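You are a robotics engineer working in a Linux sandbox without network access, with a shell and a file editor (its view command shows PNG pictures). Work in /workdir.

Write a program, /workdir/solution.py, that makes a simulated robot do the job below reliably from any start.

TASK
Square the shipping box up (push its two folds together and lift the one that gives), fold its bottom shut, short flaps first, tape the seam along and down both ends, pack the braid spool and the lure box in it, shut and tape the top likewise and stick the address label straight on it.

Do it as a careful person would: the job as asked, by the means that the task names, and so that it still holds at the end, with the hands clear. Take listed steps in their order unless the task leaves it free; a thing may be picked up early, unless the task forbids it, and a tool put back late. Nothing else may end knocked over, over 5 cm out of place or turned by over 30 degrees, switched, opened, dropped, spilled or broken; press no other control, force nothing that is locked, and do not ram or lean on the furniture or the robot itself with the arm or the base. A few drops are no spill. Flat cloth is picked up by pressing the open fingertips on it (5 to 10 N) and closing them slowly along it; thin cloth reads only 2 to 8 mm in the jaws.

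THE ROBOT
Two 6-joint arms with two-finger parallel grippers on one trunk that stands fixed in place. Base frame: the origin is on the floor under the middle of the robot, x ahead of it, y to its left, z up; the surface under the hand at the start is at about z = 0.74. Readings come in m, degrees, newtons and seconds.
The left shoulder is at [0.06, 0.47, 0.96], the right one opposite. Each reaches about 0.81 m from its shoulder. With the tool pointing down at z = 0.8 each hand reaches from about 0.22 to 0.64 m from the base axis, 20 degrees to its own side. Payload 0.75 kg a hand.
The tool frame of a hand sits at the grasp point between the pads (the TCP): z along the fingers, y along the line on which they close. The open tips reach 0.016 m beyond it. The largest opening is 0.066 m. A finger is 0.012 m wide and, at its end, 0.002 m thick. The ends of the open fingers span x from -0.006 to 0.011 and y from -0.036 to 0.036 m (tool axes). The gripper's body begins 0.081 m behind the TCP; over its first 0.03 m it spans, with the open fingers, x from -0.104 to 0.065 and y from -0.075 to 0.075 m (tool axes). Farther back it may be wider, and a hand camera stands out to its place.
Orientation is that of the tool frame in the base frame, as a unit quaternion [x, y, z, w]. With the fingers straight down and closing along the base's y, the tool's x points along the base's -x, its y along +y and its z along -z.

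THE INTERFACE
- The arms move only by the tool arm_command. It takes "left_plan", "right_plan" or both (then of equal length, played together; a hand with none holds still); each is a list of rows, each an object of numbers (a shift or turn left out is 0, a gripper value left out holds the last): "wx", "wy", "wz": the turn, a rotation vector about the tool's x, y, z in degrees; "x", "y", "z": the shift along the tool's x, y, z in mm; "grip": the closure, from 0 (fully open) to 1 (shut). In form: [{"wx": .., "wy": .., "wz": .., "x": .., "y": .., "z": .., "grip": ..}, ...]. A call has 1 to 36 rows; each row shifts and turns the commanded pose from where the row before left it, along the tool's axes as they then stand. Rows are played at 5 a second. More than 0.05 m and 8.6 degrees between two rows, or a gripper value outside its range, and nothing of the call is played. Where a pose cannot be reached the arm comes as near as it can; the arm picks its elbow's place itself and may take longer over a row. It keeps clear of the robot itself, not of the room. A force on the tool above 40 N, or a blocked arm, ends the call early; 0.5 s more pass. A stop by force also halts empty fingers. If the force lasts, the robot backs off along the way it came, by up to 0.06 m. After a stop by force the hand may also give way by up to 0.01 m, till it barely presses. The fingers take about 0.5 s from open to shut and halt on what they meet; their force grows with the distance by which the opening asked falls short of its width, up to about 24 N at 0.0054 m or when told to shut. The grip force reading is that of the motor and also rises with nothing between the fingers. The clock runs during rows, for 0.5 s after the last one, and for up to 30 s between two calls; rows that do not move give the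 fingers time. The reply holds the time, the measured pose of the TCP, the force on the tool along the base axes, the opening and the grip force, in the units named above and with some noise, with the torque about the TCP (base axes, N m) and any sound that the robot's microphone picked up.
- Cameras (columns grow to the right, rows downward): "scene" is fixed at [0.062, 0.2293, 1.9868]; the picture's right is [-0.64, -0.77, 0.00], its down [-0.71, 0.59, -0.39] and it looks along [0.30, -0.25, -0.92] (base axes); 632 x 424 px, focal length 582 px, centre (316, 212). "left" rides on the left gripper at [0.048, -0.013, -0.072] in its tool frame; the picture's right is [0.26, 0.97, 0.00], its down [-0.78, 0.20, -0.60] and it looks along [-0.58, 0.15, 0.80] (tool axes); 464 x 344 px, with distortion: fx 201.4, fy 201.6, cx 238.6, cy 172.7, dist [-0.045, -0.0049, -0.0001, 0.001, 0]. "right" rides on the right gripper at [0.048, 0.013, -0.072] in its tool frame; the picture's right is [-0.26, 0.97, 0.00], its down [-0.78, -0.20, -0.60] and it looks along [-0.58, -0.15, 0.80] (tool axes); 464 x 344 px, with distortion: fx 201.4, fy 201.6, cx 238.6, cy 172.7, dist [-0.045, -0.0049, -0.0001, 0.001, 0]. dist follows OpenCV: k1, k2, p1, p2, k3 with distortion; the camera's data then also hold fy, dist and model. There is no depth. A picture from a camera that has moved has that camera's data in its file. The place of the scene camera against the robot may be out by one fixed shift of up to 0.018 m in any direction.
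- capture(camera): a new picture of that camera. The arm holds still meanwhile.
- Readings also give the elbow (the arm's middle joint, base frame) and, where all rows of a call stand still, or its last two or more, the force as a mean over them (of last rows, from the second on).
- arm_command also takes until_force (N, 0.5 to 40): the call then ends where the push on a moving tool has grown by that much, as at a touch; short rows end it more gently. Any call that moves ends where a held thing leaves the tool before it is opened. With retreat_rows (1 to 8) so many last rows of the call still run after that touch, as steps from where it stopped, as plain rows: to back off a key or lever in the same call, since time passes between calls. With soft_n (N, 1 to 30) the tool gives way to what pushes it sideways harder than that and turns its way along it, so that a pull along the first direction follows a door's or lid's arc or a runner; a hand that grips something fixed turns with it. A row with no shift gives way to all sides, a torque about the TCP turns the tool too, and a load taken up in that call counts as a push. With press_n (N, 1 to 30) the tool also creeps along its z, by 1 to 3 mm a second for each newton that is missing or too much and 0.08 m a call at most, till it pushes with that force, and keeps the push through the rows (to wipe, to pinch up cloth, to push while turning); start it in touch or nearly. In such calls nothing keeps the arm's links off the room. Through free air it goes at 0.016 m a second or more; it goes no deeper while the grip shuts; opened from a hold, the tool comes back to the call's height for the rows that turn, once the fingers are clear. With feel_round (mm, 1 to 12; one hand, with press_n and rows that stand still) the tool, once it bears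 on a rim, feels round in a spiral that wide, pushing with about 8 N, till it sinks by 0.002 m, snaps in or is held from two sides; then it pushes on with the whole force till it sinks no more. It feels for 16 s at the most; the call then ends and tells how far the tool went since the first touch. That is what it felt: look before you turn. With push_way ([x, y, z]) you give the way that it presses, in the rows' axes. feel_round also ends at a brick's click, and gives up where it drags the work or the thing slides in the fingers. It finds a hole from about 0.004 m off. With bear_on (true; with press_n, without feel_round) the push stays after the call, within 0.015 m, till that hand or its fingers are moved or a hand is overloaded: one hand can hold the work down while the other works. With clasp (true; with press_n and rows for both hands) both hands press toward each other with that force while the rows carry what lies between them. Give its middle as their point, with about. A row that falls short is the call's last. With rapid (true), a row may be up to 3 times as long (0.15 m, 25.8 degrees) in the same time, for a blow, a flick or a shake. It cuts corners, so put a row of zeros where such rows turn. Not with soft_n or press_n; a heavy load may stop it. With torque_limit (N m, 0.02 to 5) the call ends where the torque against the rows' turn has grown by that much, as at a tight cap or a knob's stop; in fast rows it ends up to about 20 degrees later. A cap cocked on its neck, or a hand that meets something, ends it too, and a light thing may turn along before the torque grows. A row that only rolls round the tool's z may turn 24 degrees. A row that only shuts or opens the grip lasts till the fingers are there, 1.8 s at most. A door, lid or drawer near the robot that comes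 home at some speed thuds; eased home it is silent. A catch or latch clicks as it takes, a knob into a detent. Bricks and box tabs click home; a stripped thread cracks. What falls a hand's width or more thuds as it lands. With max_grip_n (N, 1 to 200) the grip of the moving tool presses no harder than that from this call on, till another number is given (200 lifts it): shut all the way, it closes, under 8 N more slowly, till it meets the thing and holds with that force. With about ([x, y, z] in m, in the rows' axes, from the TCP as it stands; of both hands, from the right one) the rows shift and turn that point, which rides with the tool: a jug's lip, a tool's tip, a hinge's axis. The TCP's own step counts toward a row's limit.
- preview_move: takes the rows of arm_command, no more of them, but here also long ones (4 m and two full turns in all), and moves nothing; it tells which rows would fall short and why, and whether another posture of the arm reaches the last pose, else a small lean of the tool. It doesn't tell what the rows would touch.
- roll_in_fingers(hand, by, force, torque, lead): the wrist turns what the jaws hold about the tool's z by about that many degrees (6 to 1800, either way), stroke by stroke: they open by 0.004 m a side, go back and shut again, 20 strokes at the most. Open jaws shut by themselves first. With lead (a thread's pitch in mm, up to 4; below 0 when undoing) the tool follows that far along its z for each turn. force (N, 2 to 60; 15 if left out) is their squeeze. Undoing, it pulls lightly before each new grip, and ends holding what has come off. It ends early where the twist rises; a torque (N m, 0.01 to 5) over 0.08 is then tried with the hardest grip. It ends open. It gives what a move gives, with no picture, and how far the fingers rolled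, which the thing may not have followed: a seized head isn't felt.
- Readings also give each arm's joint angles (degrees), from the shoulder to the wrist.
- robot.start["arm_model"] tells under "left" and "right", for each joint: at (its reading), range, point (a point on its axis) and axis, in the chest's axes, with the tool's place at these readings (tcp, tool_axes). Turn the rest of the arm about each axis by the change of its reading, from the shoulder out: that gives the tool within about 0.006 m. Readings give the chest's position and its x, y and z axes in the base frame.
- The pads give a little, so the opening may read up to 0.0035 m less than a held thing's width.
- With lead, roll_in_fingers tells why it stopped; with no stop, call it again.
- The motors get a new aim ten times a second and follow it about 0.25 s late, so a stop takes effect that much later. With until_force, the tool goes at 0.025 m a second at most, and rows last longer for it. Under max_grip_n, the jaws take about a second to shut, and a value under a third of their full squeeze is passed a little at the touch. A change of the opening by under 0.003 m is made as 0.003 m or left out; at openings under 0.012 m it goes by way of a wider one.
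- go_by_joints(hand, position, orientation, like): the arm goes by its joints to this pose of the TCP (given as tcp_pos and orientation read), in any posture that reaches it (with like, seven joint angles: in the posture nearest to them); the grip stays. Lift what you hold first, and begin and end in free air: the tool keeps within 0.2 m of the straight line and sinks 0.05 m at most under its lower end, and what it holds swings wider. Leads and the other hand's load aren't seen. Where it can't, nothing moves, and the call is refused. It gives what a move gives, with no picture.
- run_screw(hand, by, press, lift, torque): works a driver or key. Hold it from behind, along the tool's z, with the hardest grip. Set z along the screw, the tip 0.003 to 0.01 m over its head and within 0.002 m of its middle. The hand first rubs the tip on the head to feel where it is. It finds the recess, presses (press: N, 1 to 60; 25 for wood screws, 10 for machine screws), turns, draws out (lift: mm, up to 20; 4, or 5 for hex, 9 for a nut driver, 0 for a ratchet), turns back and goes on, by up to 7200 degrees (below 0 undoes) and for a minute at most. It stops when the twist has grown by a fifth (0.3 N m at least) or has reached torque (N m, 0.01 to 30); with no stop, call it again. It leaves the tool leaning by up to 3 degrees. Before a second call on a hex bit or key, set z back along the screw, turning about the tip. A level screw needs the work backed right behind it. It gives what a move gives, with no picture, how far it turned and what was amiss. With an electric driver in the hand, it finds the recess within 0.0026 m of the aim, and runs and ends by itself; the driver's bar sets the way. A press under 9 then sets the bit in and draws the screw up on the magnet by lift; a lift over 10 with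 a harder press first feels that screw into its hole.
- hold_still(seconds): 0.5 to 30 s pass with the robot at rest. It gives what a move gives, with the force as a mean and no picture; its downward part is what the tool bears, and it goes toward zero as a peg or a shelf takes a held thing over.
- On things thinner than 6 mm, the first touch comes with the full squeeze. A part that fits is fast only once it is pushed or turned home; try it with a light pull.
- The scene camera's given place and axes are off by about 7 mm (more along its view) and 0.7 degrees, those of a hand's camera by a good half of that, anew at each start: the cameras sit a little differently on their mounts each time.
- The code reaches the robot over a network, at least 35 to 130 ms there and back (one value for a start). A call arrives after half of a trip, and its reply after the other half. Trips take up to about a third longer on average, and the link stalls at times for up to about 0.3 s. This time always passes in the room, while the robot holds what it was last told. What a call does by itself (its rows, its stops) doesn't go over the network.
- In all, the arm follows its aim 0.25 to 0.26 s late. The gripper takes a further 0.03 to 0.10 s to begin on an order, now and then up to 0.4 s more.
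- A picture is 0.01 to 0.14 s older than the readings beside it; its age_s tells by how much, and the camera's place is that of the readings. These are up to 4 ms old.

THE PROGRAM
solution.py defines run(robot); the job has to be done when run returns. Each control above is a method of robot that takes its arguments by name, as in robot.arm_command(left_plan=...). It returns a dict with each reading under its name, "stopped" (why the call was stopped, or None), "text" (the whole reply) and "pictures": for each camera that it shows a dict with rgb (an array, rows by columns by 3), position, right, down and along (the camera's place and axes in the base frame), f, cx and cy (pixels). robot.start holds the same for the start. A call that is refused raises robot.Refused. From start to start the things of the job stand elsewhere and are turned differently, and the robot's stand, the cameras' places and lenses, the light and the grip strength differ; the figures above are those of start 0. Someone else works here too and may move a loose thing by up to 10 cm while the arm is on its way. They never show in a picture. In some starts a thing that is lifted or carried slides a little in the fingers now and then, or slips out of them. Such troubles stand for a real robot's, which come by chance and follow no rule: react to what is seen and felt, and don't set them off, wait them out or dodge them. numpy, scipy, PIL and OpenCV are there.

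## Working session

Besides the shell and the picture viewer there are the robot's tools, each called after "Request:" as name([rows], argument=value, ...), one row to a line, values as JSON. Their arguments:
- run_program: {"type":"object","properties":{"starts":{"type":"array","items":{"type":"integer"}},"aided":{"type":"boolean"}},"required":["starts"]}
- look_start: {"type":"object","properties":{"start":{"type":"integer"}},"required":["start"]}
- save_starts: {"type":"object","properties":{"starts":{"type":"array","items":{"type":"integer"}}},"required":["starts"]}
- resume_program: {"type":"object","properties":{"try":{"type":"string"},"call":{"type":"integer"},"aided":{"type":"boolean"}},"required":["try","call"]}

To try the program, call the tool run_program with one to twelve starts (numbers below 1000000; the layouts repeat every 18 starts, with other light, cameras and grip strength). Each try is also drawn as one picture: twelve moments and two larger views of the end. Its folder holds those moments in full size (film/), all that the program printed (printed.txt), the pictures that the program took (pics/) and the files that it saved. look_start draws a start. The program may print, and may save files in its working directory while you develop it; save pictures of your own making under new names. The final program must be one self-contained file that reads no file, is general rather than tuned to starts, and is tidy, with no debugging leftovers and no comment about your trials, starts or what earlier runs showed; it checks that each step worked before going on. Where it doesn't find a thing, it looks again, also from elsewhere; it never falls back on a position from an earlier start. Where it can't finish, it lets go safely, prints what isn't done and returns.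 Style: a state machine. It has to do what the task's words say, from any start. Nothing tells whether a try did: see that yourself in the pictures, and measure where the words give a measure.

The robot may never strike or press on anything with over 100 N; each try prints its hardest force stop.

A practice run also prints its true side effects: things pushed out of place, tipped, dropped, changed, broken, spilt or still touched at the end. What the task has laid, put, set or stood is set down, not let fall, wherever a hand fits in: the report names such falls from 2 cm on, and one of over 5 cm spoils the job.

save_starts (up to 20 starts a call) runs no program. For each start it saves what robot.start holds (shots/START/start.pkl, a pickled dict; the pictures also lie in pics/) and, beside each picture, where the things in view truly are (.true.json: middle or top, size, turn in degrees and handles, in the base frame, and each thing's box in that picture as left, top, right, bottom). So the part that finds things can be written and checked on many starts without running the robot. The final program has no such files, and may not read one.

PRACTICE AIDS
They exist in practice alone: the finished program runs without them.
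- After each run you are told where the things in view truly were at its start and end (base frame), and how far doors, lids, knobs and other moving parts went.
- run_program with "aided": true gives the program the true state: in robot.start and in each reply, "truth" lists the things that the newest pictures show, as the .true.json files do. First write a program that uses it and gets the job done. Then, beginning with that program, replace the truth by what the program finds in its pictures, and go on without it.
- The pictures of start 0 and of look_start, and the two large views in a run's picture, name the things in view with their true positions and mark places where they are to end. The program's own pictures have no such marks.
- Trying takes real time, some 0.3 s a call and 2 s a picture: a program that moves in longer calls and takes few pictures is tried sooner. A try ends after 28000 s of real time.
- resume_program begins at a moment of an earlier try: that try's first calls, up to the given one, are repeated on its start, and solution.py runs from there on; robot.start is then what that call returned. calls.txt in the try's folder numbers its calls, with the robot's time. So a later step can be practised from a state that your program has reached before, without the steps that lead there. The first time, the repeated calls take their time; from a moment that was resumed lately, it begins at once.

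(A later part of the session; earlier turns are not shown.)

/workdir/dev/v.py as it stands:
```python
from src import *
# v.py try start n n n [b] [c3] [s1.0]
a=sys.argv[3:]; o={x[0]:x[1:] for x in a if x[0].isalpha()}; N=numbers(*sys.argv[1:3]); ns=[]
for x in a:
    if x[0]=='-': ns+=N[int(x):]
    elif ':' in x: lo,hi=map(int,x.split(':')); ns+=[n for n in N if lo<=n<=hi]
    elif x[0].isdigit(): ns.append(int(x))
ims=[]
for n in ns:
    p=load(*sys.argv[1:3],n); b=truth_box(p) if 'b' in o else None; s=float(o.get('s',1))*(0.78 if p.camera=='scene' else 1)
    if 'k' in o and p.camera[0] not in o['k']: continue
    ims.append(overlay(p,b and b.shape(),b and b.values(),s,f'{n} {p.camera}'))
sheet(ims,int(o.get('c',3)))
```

Request:
run_program(starts=[19,20,21,22,24,27,28,31,43,44], aided=true)

```text
start 19: the program ran to its end; ended at 1042 s after 508 calls; force stops 0; side effects: none; picture: runs/100_start19/film.png
truly, at the start (base frame, m): shipping box middle [0.384, -0.011, 0.742], turned -107.0 degrees; braid spool middle [0.436, 0.177, 0.76], turned -137.0 degrees; shipping box inside top [0.341, 0.002, 0.828], turned -107.0 degrees; lure box middle [0.342, 0.328, 0.757], turned 112.0 degrees; address label middle [0.551, 0.245, 0.815], turned -115.0 degrees; label feeder middle [0.575, 0.234, 0.777], turned -115.0 degrees; black crank grip middle [0.43, 0.585, 0.766], turned -90.0 degrees; shipping box front bottom flap middle [0.294, 0.016, 0.742], turned to 0.0 degrees (shut 90.0, open 0.0); shipping box left bottom flap middle [0.307, 0.049, 0.749], turned to 0.0 degrees (shut 90.0, open 0.0); shipping box back bottom flap middle [0.245, -0.147, 0.752], turned to 0.0 degrees (shut 90.0, open 0.0); gold cap nut middle [0.5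, 0.6, 0.757], turned -90.0 degrees; shipping box left wall middle [0.394, 0.023, 0.749], turned to 2.0 degrees (shut 90.0, open 0.0); shipping box back wall middle [0.335, -0.174, 0.752], turned to 178.0 degrees (shut 90.0, open 0.0); crank arm middle [0.573, 0.61, 0.772], turned 180.0 degrees; shipping box left top flap middle [0.48, -0.003, 0.749], turned to 0.0 degrees (shut 90.0, open 0.0); shipping box front top flap middle [0.474, -0.038, 0.742], turned to 0.0 degrees (shut 90.0, open 0.0)
truly, at the end (base frame, m): shipping box middle [0.434, -0.029, 0.792], turned -33.0 degrees; address label middle [0.411, -0.07, 0.845], turned -123.0 degrees; black crank grip middle [0.43, 0.585, 0.766], turned -90.0 degrees; red tape gun middle [0.453, -0.4, 0.769], turned 22.0 degrees; gold cap nut middle [0.5, 0.6, 0.757], turned -90.0 degrees; flanged drag sleeve middle [0.43, 0.67, 0.759], turned -90.0 degrees; black drag washer middle [0.5, 0.67, 0.759], turned -90.0 degrees; label feeder middle [0.575, 0.234, 0.777], turned -115.0 degrees; crank arm middle [0.573, 0.61, 0.772], turned 180.0 degrees
truly, parts that move: shipping box front bottom flap turns from 90 (shut) to 0 (open) degrees: 0 at the start, -10.8 to 90.3 on the way, 90 at the end; shipping box left bottom flap turns from 90 (shut) to 0 (open) degrees: 0 at the start, 0 to 144 on the way, 89.7 at the end; shipping box back bottom flap turns from 90 (shut) to 0 (open) degrees: 0 at the start, -50.5 to 90.3 on the way, 90 at the end; shipping box left wall turns from 90 (shut) to 0 (open) degrees: 2 at the start, 2 to 135 on the way, 88.2 at the end; shipping box back wall turns from 90 (shut) to 0 (open) degrees: 178 at the start, 45 to 178 on the way, 91.8 at the end; shipping box left top flap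 turns from 90 (shut) to 0 (open) degrees: 0 at the start, -0.2 to 142.9 on the way, 90 at the end; shipping box front top flap turns from 90 (shut) to 0 (open) degrees: 0 at the start, -0.3 to 90.3 on the way, 90.3 at the end; shipping box back top flap turns from 90 (shut) to 0 (open) degrees: 0 at the start, -1.9 to 90.3 on the way, 90.1 at the end
The box is packed, taped and labelled.

start 20: the program ran to its end; ended at 1025 s after 496 calls; force stops 0; side effects: none; picture: runs/100_start20/film.png
truly, at the start (base frame, m): shipping box middle [0.4, -0.09, 0.742], turned -90.0 degrees; braid spool middle [0.418, 0.152, 0.76], turned -67.0 degrees; shipping box inside top [0.355, -0.09, 0.828], turned -90.0 degrees; lure box middle [0.254, 0.204, 0.757], turned 94.0 degrees; address label middle [0.52, 0.14, 0.815], turned -90.0 degrees; shipping box left wall middle [0.4, -0.055, 0.749], turned to 2.0 degrees (shut 90.0, open 0.0); label feeder middle [0.546, 0.14, 0.777], turned -90.0 degrees; shipping box back wall middle [0.4, -0.26, 0.752], turned to 178.0 degrees (shut 90.0, open 0.0); shipping box front bottom flap middle [0.306, -0.09, 0.742], turned to 0.0 degrees (shut 90.0, open 0.0); shipping box left bottom flap middle [0.31, -0.055, 0.749], turned to 0.0 degrees (shut 90.0, open 0.0); shipping box back bottom flap middle [0.306, -0.26, 0.752], turned to 0.0 degrees (shut 90.0, open 0.0); shipping box front top flap middle [0.494, -0.09, 0.742], turned to 0.0 degrees (shut 90.0, open 0.0); shipping box left top flap middle [0.49, -0.055, 0.749], turned to 0.0 degrees (shut 90.0, open 0.0); shipping box back top flap middle [0.494, -0.26, 0.752], turned to 0.0 degrees (shut 90.0, open 0.0); leaflet middle [0.734, -0.175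, 0.873], turned -90.0 degrees; red tape gun middle [0.414, -0.491, 0.769], turned 10.0 degrees
truly, at the end (base frame, m): address label middle [0.415, -0.07, 0.845], turned -125.0 degrees; black crank grip middle [0.43, 0.485, 0.766], turned -90.0 degrees; red tape gun middle [0.419, -0.491, 0.769], turned 9.0 degrees; flanged drag sleeve middle [0.43, 0.57, 0.759], turned -90.0 degrees; gold cap nut middle [0.5, 0.5, 0.757], turned -90.0 degrees; black drag washer middle [0.5, 0.57, 0.759], turned -90.0 degrees; parts board middle [0.505, 0.585, 0.751], turned -90.0 degrees; crank arm middle [0.573, 0.51, 0.772], turned 180.0 degrees
truly, parts that move: shipping box left wall turns from 90 (shut) to 0 (open) degrees: 2 at the start, 2 to 135 on the way, 88 at the end; shipping box back wall turns from 90 (shut) to 0 (open) degrees: 178 at the start, 45 to 178 on the way, 92 at the end; shipping box front bottom flap turns from 90 (shut) to 0 (open) degrees: 0 at the start, -11.5 to 90.3 on the way, 90 at the end; shipping box left bottom flap turns from 90 (shut) to 0 (open) degrees: 0 at the start, 0 to 143.9 on the way, 89.7 at the end; shipping box back bottom flap turns from 90 (shut) to 0 (open) degrees: 0 at the start, -51.7 to 90.3 on the way, 90 at the end; shipping box front top flap turns from 90 (shut) to 0 (open) degrees: 0 at the start, -0.1 to 90.3 on the way, 90.3 at the end; shipping box left top flap turns from 90 (shut) to 0 (open) degrees: 0 at the start, 0 to 143.4 on the way, 90 at the end; shipping box back top flap turns from 90 (shut) to 0 (open) degrees: 0 at the start, -2.3 to 90.3 on the way, 90.2 at the end
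The box is packed, taped and labelled.

start 21: the program ran to its end; ended at 1097 s after 538 calls; force stops 1, the hardest at 50 N; side effects: none; picture: runs/100_start21/film.png
truly, at the start (base frame, m): shipping box middle [0.4, -0.14, 0.742], turned -90.0 degrees; braid spool middle [0.383, 0.111, 0.76], turned -95.0 degrees; shipping box inside top [0.355, -0.14, 0.828], turned -90.0 degrees; lure box middle [0.283, 0.071, 0.757], turned 96.0 degrees; address label middle [0.52, 0.09, 0.815], turned -90.0 degrees; shipping box back wall middle [0.4, -0.31, 0.752], turned to 178.0 degrees (shut 90.0, open 0.0); shipping box back top flap middle [0.494, -0.31, 0.752], turned to 0.0 degrees (shut 90.0, open 0.0); shipping box front top flap middle [0.494, -0.14, 0.742], turned to 0.0 degrees (shut 90.0, open 0.0); shipping box back bottom flap middle [0.306, -0.31, 0.752], turned to 0.0 degrees (shut 90.0, open 0.0); shipping box left wall middle [0.4, -0.105, 0.749], turned to 2.0 degrees (shut 90.0, open 0.0); shipping box left top flap middle [0.49, -0.105, 0.749], turned to 0.0 degrees (shut 90.0, open 0.0); shipping box front bottom flap middle [0.306, -0.14, 0.742], turned to 0.0 degrees (shut 90.0, open 0.0); shipping box left bottom flap middle [0.31, -0.105, 0.749], turned to 0.0 degrees (shut 90.0, open 0.0); label feeder middle [0.546, 0.09, 0.777], turned -90.0 degrees; leaflet middle [0.734, -0.225, 0.873], turned -90.0 degrees; red tape gun middle [0.414, -0.541, 0.769], turned 10.0 degrees
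truly, at the end (base frame, m): shipping box middle [0.421, -0.054, 0.792], turned -30.0 degrees; address label middle [0.399, -0.093, 0.845], turned -120.0 degrees; black crank grip middle [0.43, 0.435, 0.766], turned -90.0 degrees; flanged drag sleeve middle [0.43, 0.52, 0.759], turned -90.0 degrees; red tape gun middle [0.422, -0.545, 0.769], turned 9.0 degrees; gold cap nut middle [0.5, 0.45, 0.757], turned -90.0 degrees; black drag washer middle [0.5, 0.52, 0.759], turned -90.0 degrees; parts board middle [0.505, 0.535, 0.751], turned -90.0 degrees; crank arm middle [0.573, 0.46, 0.772], turned 180.0 degrees; shipping box back wall middle [0.341, -0.208, 0.792], turned to 92.1 degrees (shut 90.0, open 0.0); shipping box back top flap middle [0.362, -0.17, 0.843], turned to 90.1 degrees (shut 90.0, open 0.0); shipping box right top flap middle [0.449, -0.171, 0.839], turned to 90.0 degrees (shut 90.0, open 0.0)
truly, parts that move: shipping box back wall turns from 90 (shut) to 0 (open) degrees: 178 at the start, 45 to 178 on the way, 92.1 at the end; shipping box back top flap turns from 90 (shut) to 0 (open) degrees: 0 at the start, -1.3 to 90.3 on the way, 90.1 at the end; shipping box front top flap turns from 90 (shut) to 0 (open) degrees: 0 at the start, 0 to 90.3 on the way, 90.3 at the end; shipping box back bottom flap turns from 90 (shut) to 0 (open) degrees: 0 at the start, -53 to 90.3 on the way, 90 at the end; shipping box left wall turns from 90 (shut) to 0 (open) degrees: 2 at the start, 2 to 135 on the way, 87.9 at the end; shipping box left top flap turns from 90 (shut) to 0 (open) degrees: 0 at the start, -0.1 to 143.8 on the way, 90 at the end; shipping box front bottom flap turns from 90 (shut) to 0 (open) degrees: 0 at the start, -11.7 to 90.3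 on the way, 90 at the end; shipping box left bottom flap turns from 90 (shut) to 0 (open) degrees: 0 at the start, 0 to 144.3 on the way, 89.7 at the end
Trouble in pick_item: stopped in row 2 (left hand): the force on the tool passed its limit at 50 N (the readings are from after the stop); the commanded pose is now the measured one
The box is packed, taped and labelled.

start 22: the program ran to its end; ended at 1062 s after 501 calls; force stops 0; side effects: none; picture: runs/100_start22/film.png
truly, at the start (base frame, m): braid spool middle [0.41, 0.085, 0.76], turned -173.0 degrees; shipping box inside top [0.405, -0.09, 0.828], turned -90.0 degrees; lure box middle [0.389, 0.234, 0.757], turned -20.0 degrees; address label middle [0.57, 0.14, 0.815], turned -90.0 degrees; shipping box front bottom flap middle [0.356, -0.09, 0.742], turned to 0.0 degrees (shut 90.0, open 0.0); shipping box left bottom flap middle [0.36, -0.055, 0.749], turned to 0.0 degrees (shut 90.0, open 0.0); shipping box back bottom flap middle [0.356, -0.26, 0.752], turned to 0.0 degrees (shut 90.0, open 0.0); shipping box left wall middle [0.45, -0.055, 0.749], turned to 2.0 degrees (shut 90.0, open 0.0); shipping box back wall middle [0.45, -0.26, 0.752], turned to 178.0 degrees (shut 90.0, open 0.0); label feeder middle [0.596, 0.14, 0.777], turned -90.0 degrees; shipping box left top flap middle [0.54, -0.055, 0.749], turned to 0.0 degrees (shut 90.0, open 0.0); shipping box front top flap middle [0.544, -0.09, 0.742], turned to 0.0 degrees (shut 90.0, open 0.0); shipping box back top flap middle [0.544, -0.26, 0.752], turned to 0.0 degrees (shut 90.0, open 0.0)
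truly, at the end (base frame, m): shipping box middle [0.449, -0.02, 0.792], turned -35.0 degrees; address label middle [0.426, -0.061, 0.845], turned -126.0 degrees; black crank grip middle [0.48, 0.485, 0.766], turned -90.0 degrees; red tape gun middle [0.47, -0.492, 0.769], turned 9.0 degrees; flanged drag sleeve middle [0.48, 0.57, 0.759], turned -90.0 degrees; gold cap nut middle [0.55, 0.5, 0.757], turned -90.0 degrees; black drag washer middle [0.55, 0.57, 0.759], turned -90.0 degrees; parts board middle [0.555, 0.585, 0.751], turned -90.0 degrees; crank arm middle [0.623, 0.51, 0.772], turned -180.0 degrees
truly, parts that move: shipping box front bottom flap turns from 90 (shut) to 0 (open) degrees: 0 at the start, -8.5 to 90.3 on the way, 90 at the end; shipping box left bottom flap turns from 90 (shut) to 0 (open) degrees: 0 at the start, 0 to 144.1 on the way, 89.7 at the end; shipping box back bottom flap turns from 90 (shut) to 0 (open) degrees: 0 at the start, -49 to 90.3 on the way, 90 at the end; shipping box left wall turns from 90 (shut) to 0 (open) degrees: 2 at the start, 2 to 135 on the way, 88.1 at the end; shipping box back wall turns from 90 (shut) to 0 (open) degrees: 178 at the start, 45 to 178 on the way, 91.9 at the end; shipping box left top flap turns from 90 (shut) to 0 (open) degrees: 0 at the start, -0.1 to 143.2 on the way, 90 at the end; shipping box front top flap turns from 90 (shut) to 0 (open) degrees: 0 at the start, -0.1 to 90.3 on the way, 90.3 at the end; shipping box back top flap turns from 90 (shut) to 0 (open) degrees: 0 at the start, -1 to 90.3 on the way, 90.1 at the end
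The box is packed, taped and labelled.

start 24: the program ran to its end; ended at 1259 s after 640 calls; force stops 0; side effects: none; picture: runs/100_start24/film.png
truly, at the start (base frame, m): shipping box middle [0.329, -0.102, 0.742], turned -75.0 degrees; braid spool middle [0.303, 0.188, 0.76], turned 84.0 degrees; shipping box inside top [0.286, -0.114, 0.828], turned -75.0 degrees; lure box middle [0.405, 0.12, 0.757], turned -109.0 degrees; address label middle [0.552, 0.164, 0.815], turned -93.0 degrees; shipping box back wall middle [0.374, -0.266, 0.752], turned to 178.0 degrees (shut 90.0, open 0.0); shipping box back top flap middle [0.464, -0.242, 0.752], turned to 0.0 degrees (shut 90.0, open 0.0); shipping box back bottom flap middle [0.283, -0.291, 0.752], turned to 0.0 degrees (shut 90.0, open 0.0); shipping box left wall middle [0.32, -0.069, 0.749], turned to 2.0 degrees (shut 90.0, open 0.0); shipping box front top flap middle [0.42, -0.078, 0.742], turned to 0.0 degrees (shut 90.0, open 0.0); shipping box left top flap middle [0.407, -0.045, 0.749], turned to 0.0 degrees (shut 90.0, open 0.0); shipping box front bottom flap middle [0.239, -0.127, 0.742], turned to 0.0 degrees (shut 90.0, open 0.0); shipping box left bottom flap middle [0.233, -0.092, 0.749], turned to 0.0 degrees (shut 90.0, open 0.0); leaflet middle [0.713, -0.15, 0.873], turned -94.0 degrees; label feeder middle [0.578, 0.163, 0.777], turned -93.0 degrees; red tape gun middle [0.428, -0.533, 0.769], turned -1.0 degrees
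truly, at the end (base frame, m): address label middle [0.356, -0.046, 0.845], turned -126.0 degrees; black crank grip middle [0.43, 0.485, 0.766], turned -90.0 degrees; red tape gun middle [0.429, -0.536, 0.769], turned -2.0 degrees; flanged drag sleeve middle [0.43, 0.57, 0.759], turned -90.0 degrees; gold cap nut middle [0.5, 0.5, 0.757], turned -90.0 degrees; black drag washer middle [0.5, 0.57, 0.759], turned -90.0 degrees; parts board middle [0.505, 0.585, 0.751], turned -90.0 degrees; crank arm middle [0.573, 0.51, 0.772], turned 180.0 degrees
truly, parts that move: shipping box back wall turns from 90 (shut) to 0 (open) degrees: 178 at the start, 45 to 178 on the way, 92 at the end; shipping box back top flap turns from 90 (shut) to 0 (open) degrees: 0 at the start, -2 to 90.3 on the way, 90 at the end; shipping box back bottom flap turns from 90 (shut) to 0 (open) degrees: 0 at the start, -54.4 to 90.3 on the way, 90 at the end; shipping box left wall turns from 90 (shut) to 0 (open) degrees: 2 at the start, 2 to 135 on the way, 88 at the end; shipping box front top flap turns from 90 (shut) to 0 (open) degrees: 0 at the start, -0.1 to 90.3 on the way, 90.3 at the end; shipping box left top flap turns from 90 (shut) to 0 (open) degrees: 0 at the start, -0.1 to 143.2 on the way, 90 at the end; shipping box front bottom flap turns from 90 (shut) to 0 (open) degrees: 0 at the start, -11.1 to 90.3 on the way, 90 at the end; shipping box left bottom flap turns from 90 (shut) to 0 (open) degrees: 0 at the start, 0 to 143.5 on the way, 89.7 at the end
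The box is packed, taped and labelled.

start 27: the program ran to its end; ended at 1065 s after 513 calls; force stops 0; side effects: none; picture: runs/100_start27/film.png
truly, at the start (base frame, m): shipping box middle [0.342, -0.052, 0.742], turned -74.0 degrees; braid spool middle [0.404, 0.209, 0.76], turned 34.0 degrees; shipping box inside top [0.299, -0.065, 0.828], turned -74.0 degrees; lure box middle [0.3, 0.275, 0.757], turned 68.0 degrees; address label middle [0.563, 0.175, 0.815], turned -92.0 degrees; shipping box left bottom flap middle [0.246, -0.044, 0.749], turned to 0.0 degrees (shut 90.0, open 0.0); label feeder middle [0.589, 0.174, 0.777], turned -92.0 degrees; shipping box front bottom flap middle [0.252, -0.078, 0.742], turned to 0.0 degrees (shut 90.0, open 0.0); shipping box left wall middle [0.332, -0.019, 0.749], turned to 2.0 degrees (shut 90.0, open 0.0); shipping box back bottom flap middle [0.299, -0.242, 0.752], turned to 0.0 degrees (shut 90.0, open 0.0); shipping box back wall middle [0.389, -0.216, 0.752], turned to 178.0 degrees (shut 90.0, open 0.0); shipping box left top flap middle [0.418, 0.006, 0.749], turned to 0.0 degrees (shut 90.0, open 0.0); shipping box front top flap middle [0.432, -0.026, 0.742], turned to 0.0 degrees (shut 90.0, open 0.0); black crank grip middle [0.43, 0.535, 0.766], turned -90.0 degrees; shipping box back top flap middle [0.479, -0.19, 0.752], turned to 0.0 degrees (shut 90.0, open 0.0); gold cap nut middle [0.5, 0.55, 0.757], turned -90.0 degrees
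truly, at the end (base frame, m): shipping box middle [0.435, -0.024, 0.792], turned -33.0 degrees; address label middle [0.418, -0.071, 0.845], turned -124.0 degrees; black crank grip middle [0.43, 0.535, 0.766], turned -90.0 degrees; red tape gun middle [0.424, -0.413, 0.769], turned -3.0 degrees; gold cap nut middle [0.5, 0.55, 0.757], turned -90.0 degrees; black drag washer middle [0.5, 0.62, 0.759], turned -90.0 degrees; crank arm middle [0.573, 0.56, 0.772], turned 180.0 degrees; parts board middle [0.505, 0.635, 0.751], turned -90.0 degrees
truly, parts that move: shipping box left bottom flap turns from 90 (shut) to 0 (open) degrees: 0 at the start, 0 to 144.3 on the way, 89.7 at the end; shipping box front bottom flap turns from 90 (shut) to 0 (open) degrees: 0 at the start, -11.6 to 90.3 on the way, 90 at the end; shipping box left wall turns from 90 (shut) to 0 (open) degrees: 2 at the start, 2 to 135 on the way, 88 at the end; shipping box back bottom flap turns from 90 (shut) to 0 (open) degrees: 0 at the start, -52 to 90.3 on the way, 90 at the end; shipping box back wall turns from 90 (shut) to 0 (open) degrees: 178 at the start, 45 to 178 on the way, 92 at the end; shipping box left top flap turns from 90 (shut) to 0 (open) degrees: 0 at the start, -0.1 to 143.4 on the way, 90 at the end; shipping box front top flap turns from 90 (shut) to 0 (open) degrees: 0 at the start, -2.6 to 90.3 on the way, 90.3 at the end; shipping box back top flap turns from 90 (shut) to 0 (open) degrees: 0 at the start, -1.6 to 90.3 on the way, 89.5 at the end
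The box is packed, taped and labelled.

start 28: the program ran to its end; ended at 1098 s after 533 calls; force stops 0; side effects: none; picture: runs/100_start28/film.png
truly, at the start (base frame, m): shipping box middle [0.379, -0.121, 0.742], turned -81.0 degrees; braid spool middle [0.368, 0.204, 0.76], turned 61.0 degrees; shipping box inside top [0.335, -0.128, 0.828], turned -81.0 degrees; lure box middle [0.349, 0.106, 0.757], turned -4.0 degrees; address label middle [0.513, 0.147, 0.815], turned -73.0 degrees; label feeder middle [0.538, 0.154, 0.777], turned -73.0 degrees; shipping box back wall middle [0.405, -0.289, 0.752], turned to 178.0 degrees (shut 90.0, open 0.0); shipping box back bottom flap middle [0.312, -0.304, 0.752], turned to 0.0 degrees (shut 90.0, open 0.0); shipping box left wall middle [0.374, -0.087, 0.749], turned to 2.0 degrees (shut 90.0, open 0.0); shipping box front bottom flap middle [0.287, -0.136, 0.742], turned to 0.0 degrees (shut 90.0, open 0.0); shipping box left bottom flap middle [0.285, -0.1, 0.749], turned to 0.0 degrees (shut 90.0, open 0.0); shipping box back top flap middle [0.498, -0.275, 0.752], turned to 0.0 degrees (shut 90.0, open 0.0); shipping box front top flap middle [0.472, -0.107, 0.742], turned to 0.0 degrees (shut 90.0, open 0.0); shipping box left top flap middle [0.463, -0.073, 0.749], turned to 0.0 degrees (shut 90.0, open 0.0); leaflet middle [0.711, -0.171, 0.873], turned -89.0 degrees; red tape gun middle [0.485, -0.497, 0.769], turned 11.0 degrees
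truly, at the end (base frame, m): shipping box middle [0.442, -0.058, 0.792], turned -31.0 degrees; address label middle [0.419, -0.101, 0.845], turned -124.0 degrees; black crank grip middle [0.43, 0.485, 0.766], turned -90.0 degrees; flanged drag sleeve middle [0.43, 0.57, 0.759], turned -90.0 degrees; gold cap nut middle [0.5, 0.5, 0.757], turned -90.0 degrees; red tape gun middle [0.489, -0.5, 0.769], turned 10.0 degrees; black drag washer middle [0.5, 0.57, 0.759], turned -90.0 degrees; parts board middle [0.505, 0.585, 0.751], turned -90.0 degrees; crank arm middle [0.573, 0.51, 0.772], turned 180.0 degrees; shipping box back wall middle [0.357, -0.209, 0.792], turned to 91.7 degrees (shut 90.0, open 0.0); shipping box back top flap middle [0.379, -0.172, 0.843], turned to 90.1 degrees (shut 90.0, open 0.0); label feeder middle [0.538, 0.154, 0.777], turned -73.0 degrees
truly, parts that move: shipping box back wall turns from 90 (shut) to 0 (open) degrees: 178 at the start, 45 to 178 on the way, 91.7 at the end; shipping box back bottom flap turns from 90 (shut) to 0 (open) degrees: 0 at the start, -51.2 to 90.3 on the way, 90 at the end; shipping box left wall turns from 90 (shut) to 0 (open) degrees: 2 at the start, 2 to 135 on the way, 88.3 at the end; shipping box front bottom flap turns from 90 (shut) to 0 (open) degrees: 0 at the start, -11.7 to 90.3 on the way, 90 at the end; shipping box left bottom flap turns from 90 (shut) to 0 (open) degrees: 0 at the start, 0 to 143.7 on the way, 89.7 at the end; shipping box back top flap turns from 90 (shut) to 0 (open) degrees: 0 at the start, -1.4 to 90.3 on the way, 90.1 at the end; shipping box front top flap turns from 90 (shut) to 0 (open) degrees: 0 at the start, 0 to 90.3 on the way, 90.2 at the end; shipping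 box left top flap turns from 90 (shut) to 0 (open) degrees: 0 at the start, -1.1 to 142.7 on the way, 89.9 at the end
The box is packed, taped and labelled.

start 31: the program ran to its end; ended at 1472 s after 753 calls; force stops 0; side effects: none; picture: runs/100_start31/film.png
truly, at the start (base frame, m): braid spool middle [0.429, 0.101, 0.76], turned 48.0 degrees; shipping box inside top [0.414, -0.137, 0.828], turned -84.0 degrees; lure box middle [0.316, 0.144, 0.757], turned 75.0 degrees; address label middle [0.55, 0.08, 0.815], turned -87.0 degrees; shipping box front bottom flap middle [0.365, -0.142, 0.742], turned to 0.0 degrees (shut 90.0, open 0.0); shipping box back bottom flap middle [0.383, -0.311, 0.752], turned to 0.0 degrees (shut 90.0, open 0.0); shipping box left bottom flap middle [0.366, -0.106, 0.749], turned to 0.0 degrees (shut 90.0, open 0.0); shipping box back wall middle [0.476, -0.301, 0.752], turned to 178.0 degrees (shut 90.0, open 0.0); shipping box left wall middle [0.455, -0.097, 0.749], turned to 2.0 degrees (shut 90.0, open 0.0); shipping box front top flap middle [0.552, -0.122, 0.742], turned to 0.0 degrees (shut 90.0, open 0.0); shipping box left top flap middle [0.545, -0.088, 0.749], turned to 0.0 degrees (shut 90.0, open 0.0); shipping box back top flap middle [0.569, -0.291, 0.752], turned to 0.0 degrees (shut 90.0, open 0.0); label feeder middle [0.576, 0.081, 0.777], turned -87.0 degrees; red tape gun middle [0.441, -0.52, 0.769], turned 15.0 degrees; leaflet middle [0.75, -0.236, 0.873], turned -98.0 degrees; black crank grip middle [0.48, 0.435, 0.766], turned -90.0 degrees
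truly, at the end (base frame, m): shipping box middle [0.401, -0.072, 0.792], turned -24.0 degrees; address label middle [0.384, -0.115, 0.845], turned -115.0 degrees; black crank grip middle [0.48, 0.435, 0.766], turned -90.0 degrees; red tape gun middle [0.444, -0.526, 0.769], turned 15.0 degrees; flanged drag sleeve middle [0.48, 0.52, 0.759], turned -90.0 degrees; gold cap nut middle [0.55, 0.45, 0.757], turned -90.0 degrees; black drag washer middle [0.55, 0.52, 0.759], turned -90.0 degrees; shipping box back top flap middle [0.353, -0.193, 0.843], turned to 90.1 degrees (shut 90.0, open 0.0); shipping box back wall middle [0.335, -0.233, 0.792], turned to 92.0 degrees (shut 90.0, open 0.0); parts board middle [0.555, 0.535, 0.751], turned -90.0 degrees; shipping box right top flap middle [0.439, -0.186, 0.839], turned to 90.0 degrees (shut 90.0, open 0.0); crank arm middle [0.623, 0.46, 0.772], turned -180.0 degrees
truly, parts that move: shipping box front bottom flap turns from 90 (shut) to 0 (open) degrees: 0 at the start, -11.3 to 90.3 on the way, 90 at the end; shipping box back bottom flap turns from 90 (shut) to 0 (open) degrees: 0 at the start, -49 to 90.3 on the way, 90 at the end; shipping box left bottom flap turns from 90 (shut) to 0 (open) degrees: 0 at the start, 0 to 144.1 on the way, 89.7 at the end; shipping box back wall turns from 90 (shut) to 0 (open) degrees: 178 at the start, 45 to 178 on the way, 92 at the end; shipping box left wall turns from 90 (shut) to 0 (open) degrees: 2 at the start, 2 to 135 on the way, 88 at the end; shipping box front top flap turns from 90 (shut) to 0 (open) degrees: 0 at the start, 0 to 90.3 on the way, 90.3 at the end; shipping box left top flap turns from 90 (shut) to 0 (open) degrees: 0 at the start, -0.2 to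 143.9 on the way, 90 at the end; shipping box back top flap turns from 90 (shut) to 0 (open) degrees: 0 at the start, -2.7 to 90.3 on the way, 90.1 at the end
The box is packed, taped and labelled.

start 43: the program ran to its end; ended at 1229 s after 586 calls; force stops 0; side effects: none; picture: runs/100_start43/film.png
truly, at the start (base frame, m): braid spool middle [0.394, 0.173, 0.76], turned -99.0 degrees; shipping box inside top [0.355, -0.09, 0.828], turned -90.0 degrees; lure box middle [0.249, 0.2, 0.757], turned 90.0 degrees; address label middle [0.52, 0.14, 0.815], turned -90.0 degrees; shipping box left bottom flap middle [0.31, -0.055, 0.749], turned to 0.0 degrees (shut 90.0, open 0.0); shipping box front bottom flap middle [0.306, -0.09, 0.742], turned to 0.0 degrees (shut 90.0, open 0.0); shipping box left wall middle [0.4, -0.055, 0.749], turned to 2.0 degrees (shut 90.0, open 0.0); shipping box left top flap middle [0.49, -0.055, 0.749], turned to 0.0 degrees (shut 90.0, open 0.0); shipping box back bottom flap middle [0.306, -0.26, 0.752], turned to 0.0 degrees (shut 90.0, open 0.0); shipping box front top flap middle [0.494, -0.09, 0.742], turned to 0.0 degrees (shut 90.0, open 0.0); shipping box back wall middle [0.4, -0.26, 0.752], turned to 178.0 degrees (shut 90.0, open 0.0); label feeder middle [0.546, 0.14, 0.777], turned -90.0 degrees; shipping box back top flap middle [0.494, -0.26, 0.752], turned to 0.0 degrees (shut 90.0, open 0.0); black crank grip middle [0.43, 0.485, 0.766], turned -90.0 degrees; leaflet middle [0.734, -0.175, 0.873], turned -90.0 degrees
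truly, at the end (base frame, m): shipping box middle [0.437, -0.033, 0.792], turned -33.0 degrees; address label middle [0.417, -0.074, 0.845], turned -124.0 degrees; black crank grip middle [0.43, 0.485, 0.766], turned -90.0 degrees; red tape gun middle [0.421, -0.495, 0.769], turned 9.0 degrees; flanged drag sleeve middle [0.43, 0.57, 0.759], turned -90.0 degrees; gold cap nut middle [0.5, 0.5, 0.757], turned -90.0 degrees; black drag washer middle [0.5, 0.57, 0.759], turned -90.0 degrees; parts board middle [0.505, 0.585, 0.751], turned -90.0 degrees; crank arm middle [0.573, 0.51, 0.772], turned -180.0 degrees; shipping box back wall middle [0.347, -0.182, 0.792], turned to 92.1 degrees (shut 90.0, open 0.0); shipping box back top flap middle [0.371, -0.146, 0.843], turned to 90.2 degrees (shut 90.0, open 0.0)
truly, parts that move: shipping box left bottom flap turns from 90 (shut) to 0 (open) degrees: 0 at the start, 0 to 144.5 on the way, 89.7 at the end; shipping box front bottom flap turns from 90 (shut) to 0 (open) degrees: 0 at the start, -10.7 to 90.3 on the way, 90 at the end; shipping box left wall turns from 90 (shut) to 0 (open) degrees: 2 at the start, 2 to 135 on the way, 87.9 at the end; shipping box left top flap turns from 90 (shut) to 0 (open) degrees: 0 at the start, -0.1 to 143.6 on the way, 90 at the end; shipping box back bottom flap turns from 90 (shut) to 0 (open) degrees: 0 at the start, -51.2 to 90.3 on the way, 90 at the end; shipping box front top flap turns from 90 (shut) to 0 (open) degrees: 0 at the start, 0 to 90.3 on the way, 90.3 at the end; shipping box back wall turns from 90 (shut) to 0 (open) degrees: 178 at the start, 45 to 178 on the way, 92.1 at the end; shipping box back top flap turns from 90 (shut) to 0 (open) degrees: 0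 at the start, -1.8 to 90.3 on the way, 90.2 at the end
Trouble in fetch_gun: stopped in row 13 (right hand): the held thing left the tool; the commanded pose is now the measured one
Trouble in fetch_gun: stopped in row 6 (right hand): the held thing left the tool; the commanded pose is now the measured one
The box is packed, taped and labelled.

start 44: the program ran to its end; ended at 357 s after 173 calls; force stops 0; side effects: none; picture: runs/100_start44/film.png
truly, at the start (base frame, m): braid spool middle [0.464, 0.036, 0.76], turned 100.0 degrees; shipping box inside top [0.405, -0.14, 0.828], turned -90.0 degrees; lure box middle [0.363, 0.125, 0.757], turned -11.0 degrees; address label middle [0.57, 0.09, 0.815], turned -90.0 degrees; shipping box back bottom flap middle [0.356, -0.31, 0.752], turned to 0.0 degrees (shut 90.0, open 0.0); shipping box back wall middle [0.45, -0.31, 0.752], turned to 178.0 degrees (shut 90.0, open 0.0); shipping box front bottom flap middle [0.356, -0.14, 0.742], turned to 0.0 degrees (shut 90.0, open 0.0); shipping box left bottom flap middle [0.36, -0.105, 0.749], turned to 0.0 degrees (shut 90.0, open 0.0); shipping box left wall middle [0.45, -0.105, 0.749], turned to 2.0 degrees (shut 90.0, open 0.0); shipping box back top flap middle [0.544, -0.31, 0.752], turned to 0.0 degrees (shut 90.0, open 0.0); shipping box front top flap middle [0.544, -0.14, 0.742], turned to 0.0 degrees (shut 90.0, open 0.0); shipping box left top flap middle [0.54, -0.105, 0.749], turned to 0.0 degrees (shut 90.0, open 0.0); red tape gun middle [0.464, -0.541, 0.769], turned 10.0 degrees; leaflet middle [0.784, -0.225, 0.873], turned -90.0 degrees; label feeder middle [0.596, 0.09, 0.777], turned -90.0 degrees
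truly, at the end (base frame, m): shipping box middle [0.476, -0.122, 0.742], turned -86.0 degrees; braid spool middle [0.464, 0.037, 0.76], turned 100.0 degrees; shipping box inside top [0.432, -0.125, 0.828], turned -86.0 degrees; lure box middle [0.363, 0.125, 0.757], turned -11.0 degrees; address label middle [0.571, 0.09, 0.815], turned -90.0 degrees; black crank grip middle [0.48, 0.435, 0.766], turned -90.0 degrees; flanged drag sleeve middle [0.48, 0.52, 0.759], turned -90.0 degrees; red tape gun middle [0.464, -0.541, 0.769], turned 10.0 degrees; shipping box back bottom flap middle [0.404, -0.297, 0.778], turned to -38.2 degrees (shut 90.0, open 0.0); gold cap nut middle [0.55, 0.45, 0.757], turned -90.0 degrees; shipping box right bottom flap middle [0.401, -0.333, 0.745], turned to 0.3 degrees (shut 90.0, open 0.0); black drag washer middle [0.55, 0.52, 0.759], turned -90.0 degrees; parts board middle [0.555, 0.535, 0.751], turned -90.0 degrees; shipping box right wall middle [0.491, -0.326, 0.745], turned to 2.0 degrees (shut 90.0, open 0.0); crank arm middle [0.623, 0.46, 0.772], turned 180.0 degrees; shipping box back wall middle [0.488, -0.291, 0.752], turned to 178.0 degrees (shut 90.0, open 0.0)
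truly, parts that move: shipping box back bottom flap turns from 90 (shut) to 0 (open) degrees: 0 at the start, -49.9 to 0.5 on the way, -38.2 at the end; shipping box back wall turns from 90 (shut) to 0 (open) degrees: 178 at the start, 163.2 to 178 on the way, 178 at the end; shipping box front bottom flap turns from 90 (shut) to 0 (open) degrees: 0 at the start, 0 to 0.2 on the way, 0.2 at the end; shipping box left bottom flap turns from 90 (shut) to 0 (open) degrees: 0 at the start, 0 to 0 on the way, 0 at the end; shipping box left wall turns from 90 (shut) to 0 (open) degrees: 2 at the start, 2 to 16.8 on the way, 2 at the end; shipping box back top flap turns from 90 (shut) to 0 (open) degrees: 0 at the start, -0.3 to 0 on the way, -0.3 at the end; shipping box front top flap turns from 90 (shut) to 0 (open) degrees: 0 at the start, 0 to 0.6 on the way, 0.5 at the end; shipping box left top flap turns from 90 (shut) to 0 (open) degrees: 0 at the start, 0 to 0.5 on the way, 0.5 at the end
Not done: square the box up, fold the bottom shut, tape the bottom, pack the box, fold the top shut, tape the top, stick the label on
```

```bash
cd /workdir && dev/S 100 | sed 's/(LIM.-[34]) //g' | cut -c1-900
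```

```text
19: Su0 PlBl44 HoFl60 PiFl71 LiBl76 (LIMr-6) TaFrFl81 OpBo87 ChSq94 FoShFl98 FoLoFl108 ChFl147 FeGu148 StTa159 FiTa183 ReGu209 ChGu222 ChTa224 TuOv229 PlBo248 (T-60,0,Fa) PiIt253 PiIt256 PlIt269 PiIt282 PlIt294 ShEn307 FoShFl311 FoShFl321 FoLoFl331 ChFl366 FeGu367 StTa379 FiTa403 ReGu429 ChGu442 ChTa444 PiLa449 LaLa466 PrLa488 Le507 #508 | The box is packed, taped and labelled.
20: Su0 PlBl44 HoFl58 PiFl70 LiBl75 TaFrFl79 OpBo85 ChSq92 FoShFl96 FoLoFl106 ChFl145 FeGu146 StTa159 FiTa183 ReGu208 ChGu221 ChTa223 TuOv228 PlBo247 (T-60,0,Fa) PiIt252 PlIt262 PiIt275 PlIt286 ShEn299 FoShFl303 FoShFl313 FoLoFl323 ChFl358 FeGu359 StTa371 FiTa395 ReGu420 ChGu433 ChTa435 PiLa440 LaLa455 PrLa476 Le495 #496 | The box is packed, taped and labelled.
21: Su0 PlBl44 PlBl59 HoFl65 PiFl77 LiBl82 TaFrFl86 OpBo92 ChSq99 FoShFl103 FoLoFl113 ChFl152 FeGu153 StTa166 FiTa190 ReGu218 ChGu231 ChTa233 TuOv239 PlBo258 (T-60,0,Fa) PiIt263 PlIt273 PiIt286 PiIt294 (#302stopped in row 2 (left hand): the force on the tool passed its limit) (TROUBLE in pick_item) Re302 PiIt305 PlIt316 ShEn329 FoShFl333 FoShFl343 FoLoFl353 ChFl388 FeGu389 StTa401 FiTa425 ReGu449 ChGu462 ChTa464 PiLa470 MaRo474 PiLa480 LaLa495 PrLa518 Le537 #538 | : stopped in row 2 (left hand): the force on the tool passed its limit at 50 N (the readings are from after the stop); the commanded pose is now the measured one The box is packed, taped and labelled.
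22: Su0 PlBl44 HoFl56 PiFl68 LiBl73 TaFrFl78 OpBo84 ChSq91 FoShFl95 FoLoFl105 ChFl144 FeGu145 StTa158 FiTa182 ReGu210 ChGu223 ChTa225 TuOv230 PlBo249 (T-60,0,Fa) PiIt254 PlIt266 PiIt279 PlIt292 ShEn305 FoShFl309 FoShFl319 FoLoFl329 ChFl364 FeGu365 StTa377 FiTa401 ReGu427 ChGu440 ChTa442 PiLa447 LaLa462 PrLa481 Le500 #501 | The box is packed, taped and labelled.
24: Su0 PlBl44 HoFl61 PiFl73 LiBl78 TaFrFl82 OpBo88 ChSq95 FoShFl99 FoLoFl109 ChFl148 FeGu149 StTa160 FiTa184 ReGu208 ChGu221 ChTa223 TuOv229 (LIMl-5) PlBo248 (T-60,0,Fa) PiIt253 PlIt266 PiIt279 PlIt292 ShEn305 FoShFl309 FoShFl319 FoLoFl329 ChFl364 FeGu365 (LIMr-5) StTa377 StTa392 StTa406 StTa420 FiTa443 ReGu467 ChGu480 ChTa482 (T122,14,Fa) HoFl488 ChFl495 FeGu496 (LIMr-5) StTa508 FiTa535 ReGu559 ChGu572 ChTa574 PiLa580 LaLa597 PrLa620 Le639 #640 | The box is packed, taped and labelled.
27: Su0 PlBl44 HoFl60 PiFl72 LiBl77 TaFrFl82 OpBo88 ChSq95 FoShFl99 (LIMl-10) FoShFl109 FoLoFl119 ChFl158 FeGu159 StTa172 FiTa195 ReGu223 ChGu235 ChTa237 TuOv241 PlBo260 (T-60,0,Fa) PiIt265 PlIt275 PiIt288 PlIt298 ShEn311 FoShFl315 FoShFl325 FoLoFl335 ChFl370 FeGu371 StTa385 FiTa408 ReGu433 ChGu445 ChTa447 PiLa451 PiLa455 LaLa471 PrLa493 Le512 #513 | The box is packed, taped and labelled.
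28: Su0 PlBl44 PlBl60 HoFl66 PiFl78 LiBl83 TaFrFl88 OpBo94 ChSq101 FoShFl105 FoLoFl115 ChFl154 FeGu155 StTa168 FiTa195 ReGu223 ChGu236 ChTa238 TuOv244 PlBo263 (T-60,0,Fa) PiIt268 PlIt280 PiIt293 (SINGl5) PlIt304 ShEn317 FoShFl321 FoShFl331 FoLoFl341 ChFl376 FeGu377 StTa390 FiTa417 ReGu443 ChGu456 ChTa458 PiLa463 MaRo467 PiLa473 LaLa490 PrLa513 Le532 #533 | The box is packed, taped and labelled.
31: Su0 PlBl44 HoFl57 PiFl69 LiBl74 TaFrFl79 OpBo85 ChSq92 FoShFl96 FoLoFl106 ChFl145 FeGu146 StTa159 StTa174 StTa188 StTa202 FiTa225 ReGu253 ChGu266 ChTa268 (T122,14,Fa) (T122,30,Fa) HoFl274 ChFl281 FeGu282 StTa294 FiTa318 ReGu346 ChGu359 ChTa361 TuOv367 PlBo386 (T-60,0,Fa) PiIt391 PlIt405 PiIt418 PlIt431 ShEn444 FoShFl448 FoShFl458 FoLoFl468 ChFl503 FeGu504 StTa516 FiTa540 ReGu568 ChGu581 ChTa583 (T-122,47,Fa) HoFl588 ChFl595 FeGu596 StTa608 FiTa635 ReGu663 ChGu676 ChTa678 PiLa683 MaRo687 PiLa693 LaLa710 PrLa733 Le752 #753 | The box is packed, taped and labelled.
43: Su0 PlBl44 HoFl58 PiFl70 LiBl75 TaFrFl80 OpBo86 ChSq93 FoShFl97 FoLoFl107 ChFl146 FeGu147 (#157stopped in row 13 (right hand): the held thing left the tool; the co) (TROUBLE in fetch_gun) Re157 ReGu162 ChGu164 FeGu166 ReGu177 ChGu187 ChTa189 (T-100,0,Fa) (T-60,0,Fa) (T-20,0,Fa) (T20,0,Fa) (T60,0,Fa) (T100,0,Fa) (T-122,14,Fa) (T-122,30,Fa) (T-122,47,Fa) (T122,14,Fa) (T122,30,Fa) (T122,47,Fa) HoFl194 ChFl201 FeGu202 StTa213 FiTa237 ReGu265 ChGu278 ChTa280 TuOv285 PlBo304 (T-60,0,Fa) PiIt309 PlIt321 PiIt334 PlIt344 ShEn357 FoShFl361 FoShFl371 FoLoFl381 ChFl416 FeGu417 (#427stopped in row 6 (right hand): the held thing left the tool; the com) (TROUBLE in fetch_gun) Re427 ReGu430 ChGu432 ChTa434 (T-100,0,Fa) (T-60,0,Fa) (T60,0,Fa) (T100,0,Fa) (T-122,14,Fa) (T-122,30,Fa) (T-122,47,Fa) (T122,14,Fa) (T122,30,Fa) HoFl439 ChFl446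 FeGu447 StTa460 FiTa484 ReGu509 ChGu522 ChTa524 PiLa529 LaLa546 
44: Su0 PlBl44 HoFl56 PiFl68 PlBl75 HoFl81 PiFl92 LiBl97 TaFrFl102 TaFrFl111 TaFrFl120 TaFrFl129 TaFrFl138 TaFrFl147 TaFrFl156 Re165 Le172 #173 | Not done: square the box up, fold the bottom shut, tape the bottom, pack the box, fold the top shut, tape the top, stick the label on
```

```bash
cd /workdir && dev/R 100 44 40 85 | head -70
```

```text
#41 |r 301 -520 1077 e 1 0 -3 || 450 -225 747 y90 c2 [? ? 0 -0 ? ? ? ?]
#43 |l 298 420 1048 e -2 0 -2
#44 |r 304 -524 1080 e 4 -4 0
    scene [-2.3  3.1 -1.2  0.   0.9 -0.1]
    left [-0.4  0.   0.2  0.9 -1.4  0.8 -1.1  1.7 -0.7 -9.8  6.1  3.5 -0.7  0.3  0.1]
    right [-0.9  0.1 -0.6  3.5  1.4 -2.6  2.2 -2.3 -0.1 -7.8  1.5 -0.4 -0.1 -0.1 -0. ]
== place_blank end 0
      seen 450 -225 747 y90 c2 [0 0 0 0 0 0 0 0]
#46 |l 409 -94 881 e -4 -2 3 w0.0 |r 429 -374 884 e 0 0 -2 w0.0 || 450 -225 747 y90 c2 [0 0 0 -0 0 0 0 ?]
      seen 450 -224 747 y90 c2 [0 0 0 0 0 0 0 0]
#50 |l 410 -95 783 e -2 -4 6 w0.0 |r 430 -374 786 e 1 0 1 w0.0 || 450 -225 747 y90 c2 [0 0 0 ? 0 0 0 ?]
#51 |l 408 -94 768 e -4 -2 6 w0.0 |r 428 -375 772 e -1 -1 1 w0.0 || 450 -225 746 y90 c2 [0 0 0 ? 0 0 0 ?]
#52 |l 420 -85 768 e -7 -7 6 w0.0 |r 437 -363 772 e 4 -2 1 w0.0 || 459 -216 746 y89 c2 [0 0 0 ? 0 0 0 ?]
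#53 |l 430 -78 768 e -7 -9 6 w0.0 |r 437 -357 772 e 1 -5 1 w0.0 || 464 -211 747 y87 c2 [0 0 0 ? 0 0 0 ?]
#54 |r 437 -353 850 e 1 0 0 w0.0 || 465 -211 747 y87 c2 [0 0 0 ? 0 0 0 ?]
      seen 465 -209 747 y87 c2 [0 0 0 0 0 0 0 0]
== hook_flap end 0
#57 |l 430 -75 767 e -7 -5 5 w0.0 |r 320 -274 824 e -2 2 -1 || 464 -208 747 y87 c2 [0 0 0 ? 0 0 0 ?]
      seen 465 -207 747 y87 c2 [0 0 0 0 0 0 0 0]
#60 |r 328 -270 778 e 0 4 -1 || 464 -208 747 y87 c2 [0 0 0 0 0 0 0 ?]
#61 |r 328 -274 778 e 0 1 -2
#62 |r 329 -274 779 e 0 0 0
#63 |r 343 -272 781 e -3 3 1 || 465 -207 747 y87 c2 [0 0 -1 -0 0 0 0 ?]
#64 |r 392 -277 856 e -1 1 2 || 471 -205 747 y89 c2 [0 0 0 -0 0 0 0 ?]
#65 |r 347 -277 873 e 0 -1 0
#66 |r 314 -274 846 e -2 0 0
      seen 471 -204 747 y89 c2 [0 0 0 0 0 0 0 0]
== pinch_flap end 0
#69 |r 324 -276 816 e -3 -1 0
#70 |r 355 -276 789 e 0 1 1
#71 |r 364 -275 802 e 0 2 1 w0.0
#72 |r 364 -275 802 e 0 2 1 w0.0
#73 |r 365 -275 803 e 1 1 2
#74 |r 313 -275 831 e 0 0 0
#75 |l 435 -62 822 e -2 8 -20 w0.0 || 468 -199 747 y89 c2 [0 0 0 -0 0 0 0 ?]
== place_blank end 0
      seen 468 -198 747 y89 c2 [0 0 0 0 0 0 0 0]
#77 |l 432 -90 870 e -1 1 -7 w0.0
      seen 468 -198 747 y89 c2 [0 0 0 0 0 0 0 0]
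#80 |l 431 -91 784 e -1 -1 7 w0.0
#81 |l 430 -91 769 e -2 -1 6 w0.0 || 470 -201 747 y89 c2 [0 0 0 -0 0 0 0 ?]
== hook_flap end 0
#82 |l 431 -92 769 e -2 -1 6 w0.0 |r 327 -270 826 e 0 0 1 || 470 -202 747 y89 c2 [0 0 0 -0 0 0 0 ?]
      seen 471 -201 747 y88 c2 [0 0 0 0 0 0 0 0]
#85 |r 337 -271 777 e 0 1 0
```

```bash
cd /workdir && C=190 dev/R 100 44 92 122; grep "seen" runs/100_start44/log.txt | sed -n 10,14p; for s in 19 20 21 22 24 27 28 31 43; do awk '/== take_front/{f=1} f&&/seen/{print; exit}' runs/100_start$s/log.txt; done
```

```text
      seen 484 -198 747 y94 c2 [0 0 0 0 0 0 0 0]
== pinch_flap end 0
#93 |r 345 -286 816 e -2 -2 0
#94 |r 375 -281 788 e 0 1 -1
#95 |r 385 -280 800 e 1 1 -1 w2.6 || 482 -198 747 y95 c2 [0 0 -41 0 0 0 0 ?]
#96 |r 385 -280 800 e 1 1 -1 w2.6
#97 |r 390 -280 808 e -2 1 0 w2.5 || 480 -200 747 y95 c2 [0 0 -50 0 0 0 0 ?]
== lift_blank end 0
#98 |l 433 -56 810 e 0 5 -12 w0.0 || 479 -198 747 y95 c2 [0 0 -49 0 0 0 0 ?]
#99 |l 372 99 1121 e 1 -2 -1 w46.5 || 480 -198 747 y95 c2 [0 0 -49 0 0 0 0 ?]
#100 |r 313 -77 1041 e -5 -3 0 w2.7 || 361 -22 912 y16 up -0.97 c16 [0 0 -35 0 0 0 -0 ?]
#101 |r 313 -72 1042 e -5 2 1 w2.7 || 361 -19 913 y16 up -0.97 c16 [0 0 -38 0 0 0 -0 ?]
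#102 |r 313 -72 1042 e -5 2 1 w2.9 || 361 -19 913 y16 up -0.96 c16 [0 0 -38 0 0 0 -0 ?]
== take_front_flap end 0
#103 t209
      seen 388 -40 923 y10 up -0.97 c2 [0 0 -36 0 0 0 0 0]
#106 |l 385 13 1086 e 1 1 4 w46.5 LIMl 1 || 360 -19 913 y16 up -0.96 c16 [0 0 -38 0 0 0 -0 1]
#107 |l 386 -4 1025 e -1 0 -5 w46.5 LIMl 2 || 361 -19 913 y16 up -0.96 c16 [0 0 -38 0 0 0 -0 1]
#108 |l 387 -4 1027 e 0 0 -3 w0.0
#109 |l 386 -3 1026 e -1 1 -4 w45.9
#110 |l 386 12 1070 e 2 -1 -12 w45.9 LIMl 1 || 361 -19 912 y16 up -0.96 c16 [0 0 -38 0 0 0 -0 1]
#111 |l 372 100 1119 e 1 0 -3 w45.9 LIMl 1
== take_front_flap end 0
#112 t227
      seen 388 -40 923 y10 up -0.97 c2 [0 0 -36 0 0 0 0 0]
#115 |l 385 13 1084 e 1 0 2 w45.9 LIMl 1
#116 |l 387 -4 1030 e 0 0 0 w45.9 LIMl 2
#117 |l 387 -4 1028 e 0 0 -2 w0.0
#118 |l 387 -4 1026 e 0 0 -4 w46.5
#119 |l 387 12 1077 e 3 -1 -6 w46.5 LIMl 1
#120 |l 371 99 1120 e 0 -1 -2 w46.5 LIMl 1
== take_front_flap end 0
#121 || 361 -19 911 y16 up -0.96 c16 [0 0 -38 0 0 0 -0 1]
      seen 388 -40 923 yaw 10 up -0.97 c2 [0 0 -36 0 0 0 0 0] ERR 28 -21 9 [ 3.  -4.4 -6. ] c-14
      seen 388 -40 923 yaw 10 up -0.97 c2 [0 0 -36 0 0 0 0 0] ERR 27 -21 10 [ 3.  -5.  -5.9] c-14
      seen 388 -40 923 yaw 10 up -0.97 c2 [0 0 -36 0 0 0 0 0] ERR 27 -21 11 [ 3.  -5.  -5.8] c-14
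      seen 388 -40 923 yaw 10 up -0.97 c2 [0 0 -36 0 0 0 0 0] ERR 26 -21 12 [ 3.  -5.  -5.8] c-14
      seen 388 -40 923 yaw 10 up -0.97 c2 [0 0 -36 0 0 0 0 0] ERR 26 -20 12 [ 2.9 -5.5 -5.7] c-14
      seen 392 -40 925 yaw 9 up -0.98 c2 [0 0 -33 0 0 0 0 0] ERR 2 -2 1 [ 0.8  0.3 -0.4] c-0
      seen 385 -40 923 yaw 10 up -0.98 c3 [0 0 -36 0 0 0 0 0] ERR 8 3 1 [0.5 0.2 0.5] c-0
      seen 388 -40 922 yaw 9 up -0.98 c3 [0 0 -45 0 0 0 0 0] ERR 0 -5 0 [-0.3  1.  -0.5] c-1
      seen 387 -35 923 yaw 9 up -0.98 c2 [0 0 -35 0 0 0 0 0] ERR -4 -2 1 [ 0.4  0.5 -0.5] c-1
      seen 386 -41 924 yaw 10 up -0.98 c3 [0 0 -34 0 0 0 0 0] ERR -4 2 1 [-0.1  0.2  0.8] c-1
      seen 387 -38 921 yaw 9 up -0.98 c3 [0 0 -28 0 0 0 0 0] ERR -6 -3 2 [ 0.7  0.6 -0.5] c-1
      seen 385 -42 920 yaw 10 up -0.98 c3 [0 0 -37 0 0 0 0 0] ERR -7 3 0 [0.4 0.2 0.5] c-1
      seen 364 -45 908 yaw 16 up -0.91 c2 [0 0 -48 0 0 0 0 0] ERR 0 -4 -4 [-0.4  0.8 -1.1] c-0
      seen 384 -39 921 yaw 10 up -0.98 c3 [0 0 -35 0 0 0 0 0] ERR -2 -1 1 [-0.1  0.8  0.4] c-0
```

```bash
cd /workdir/dev && python3 v.py 100 44 103:115 c2 s1
```

```text
(no output)
```

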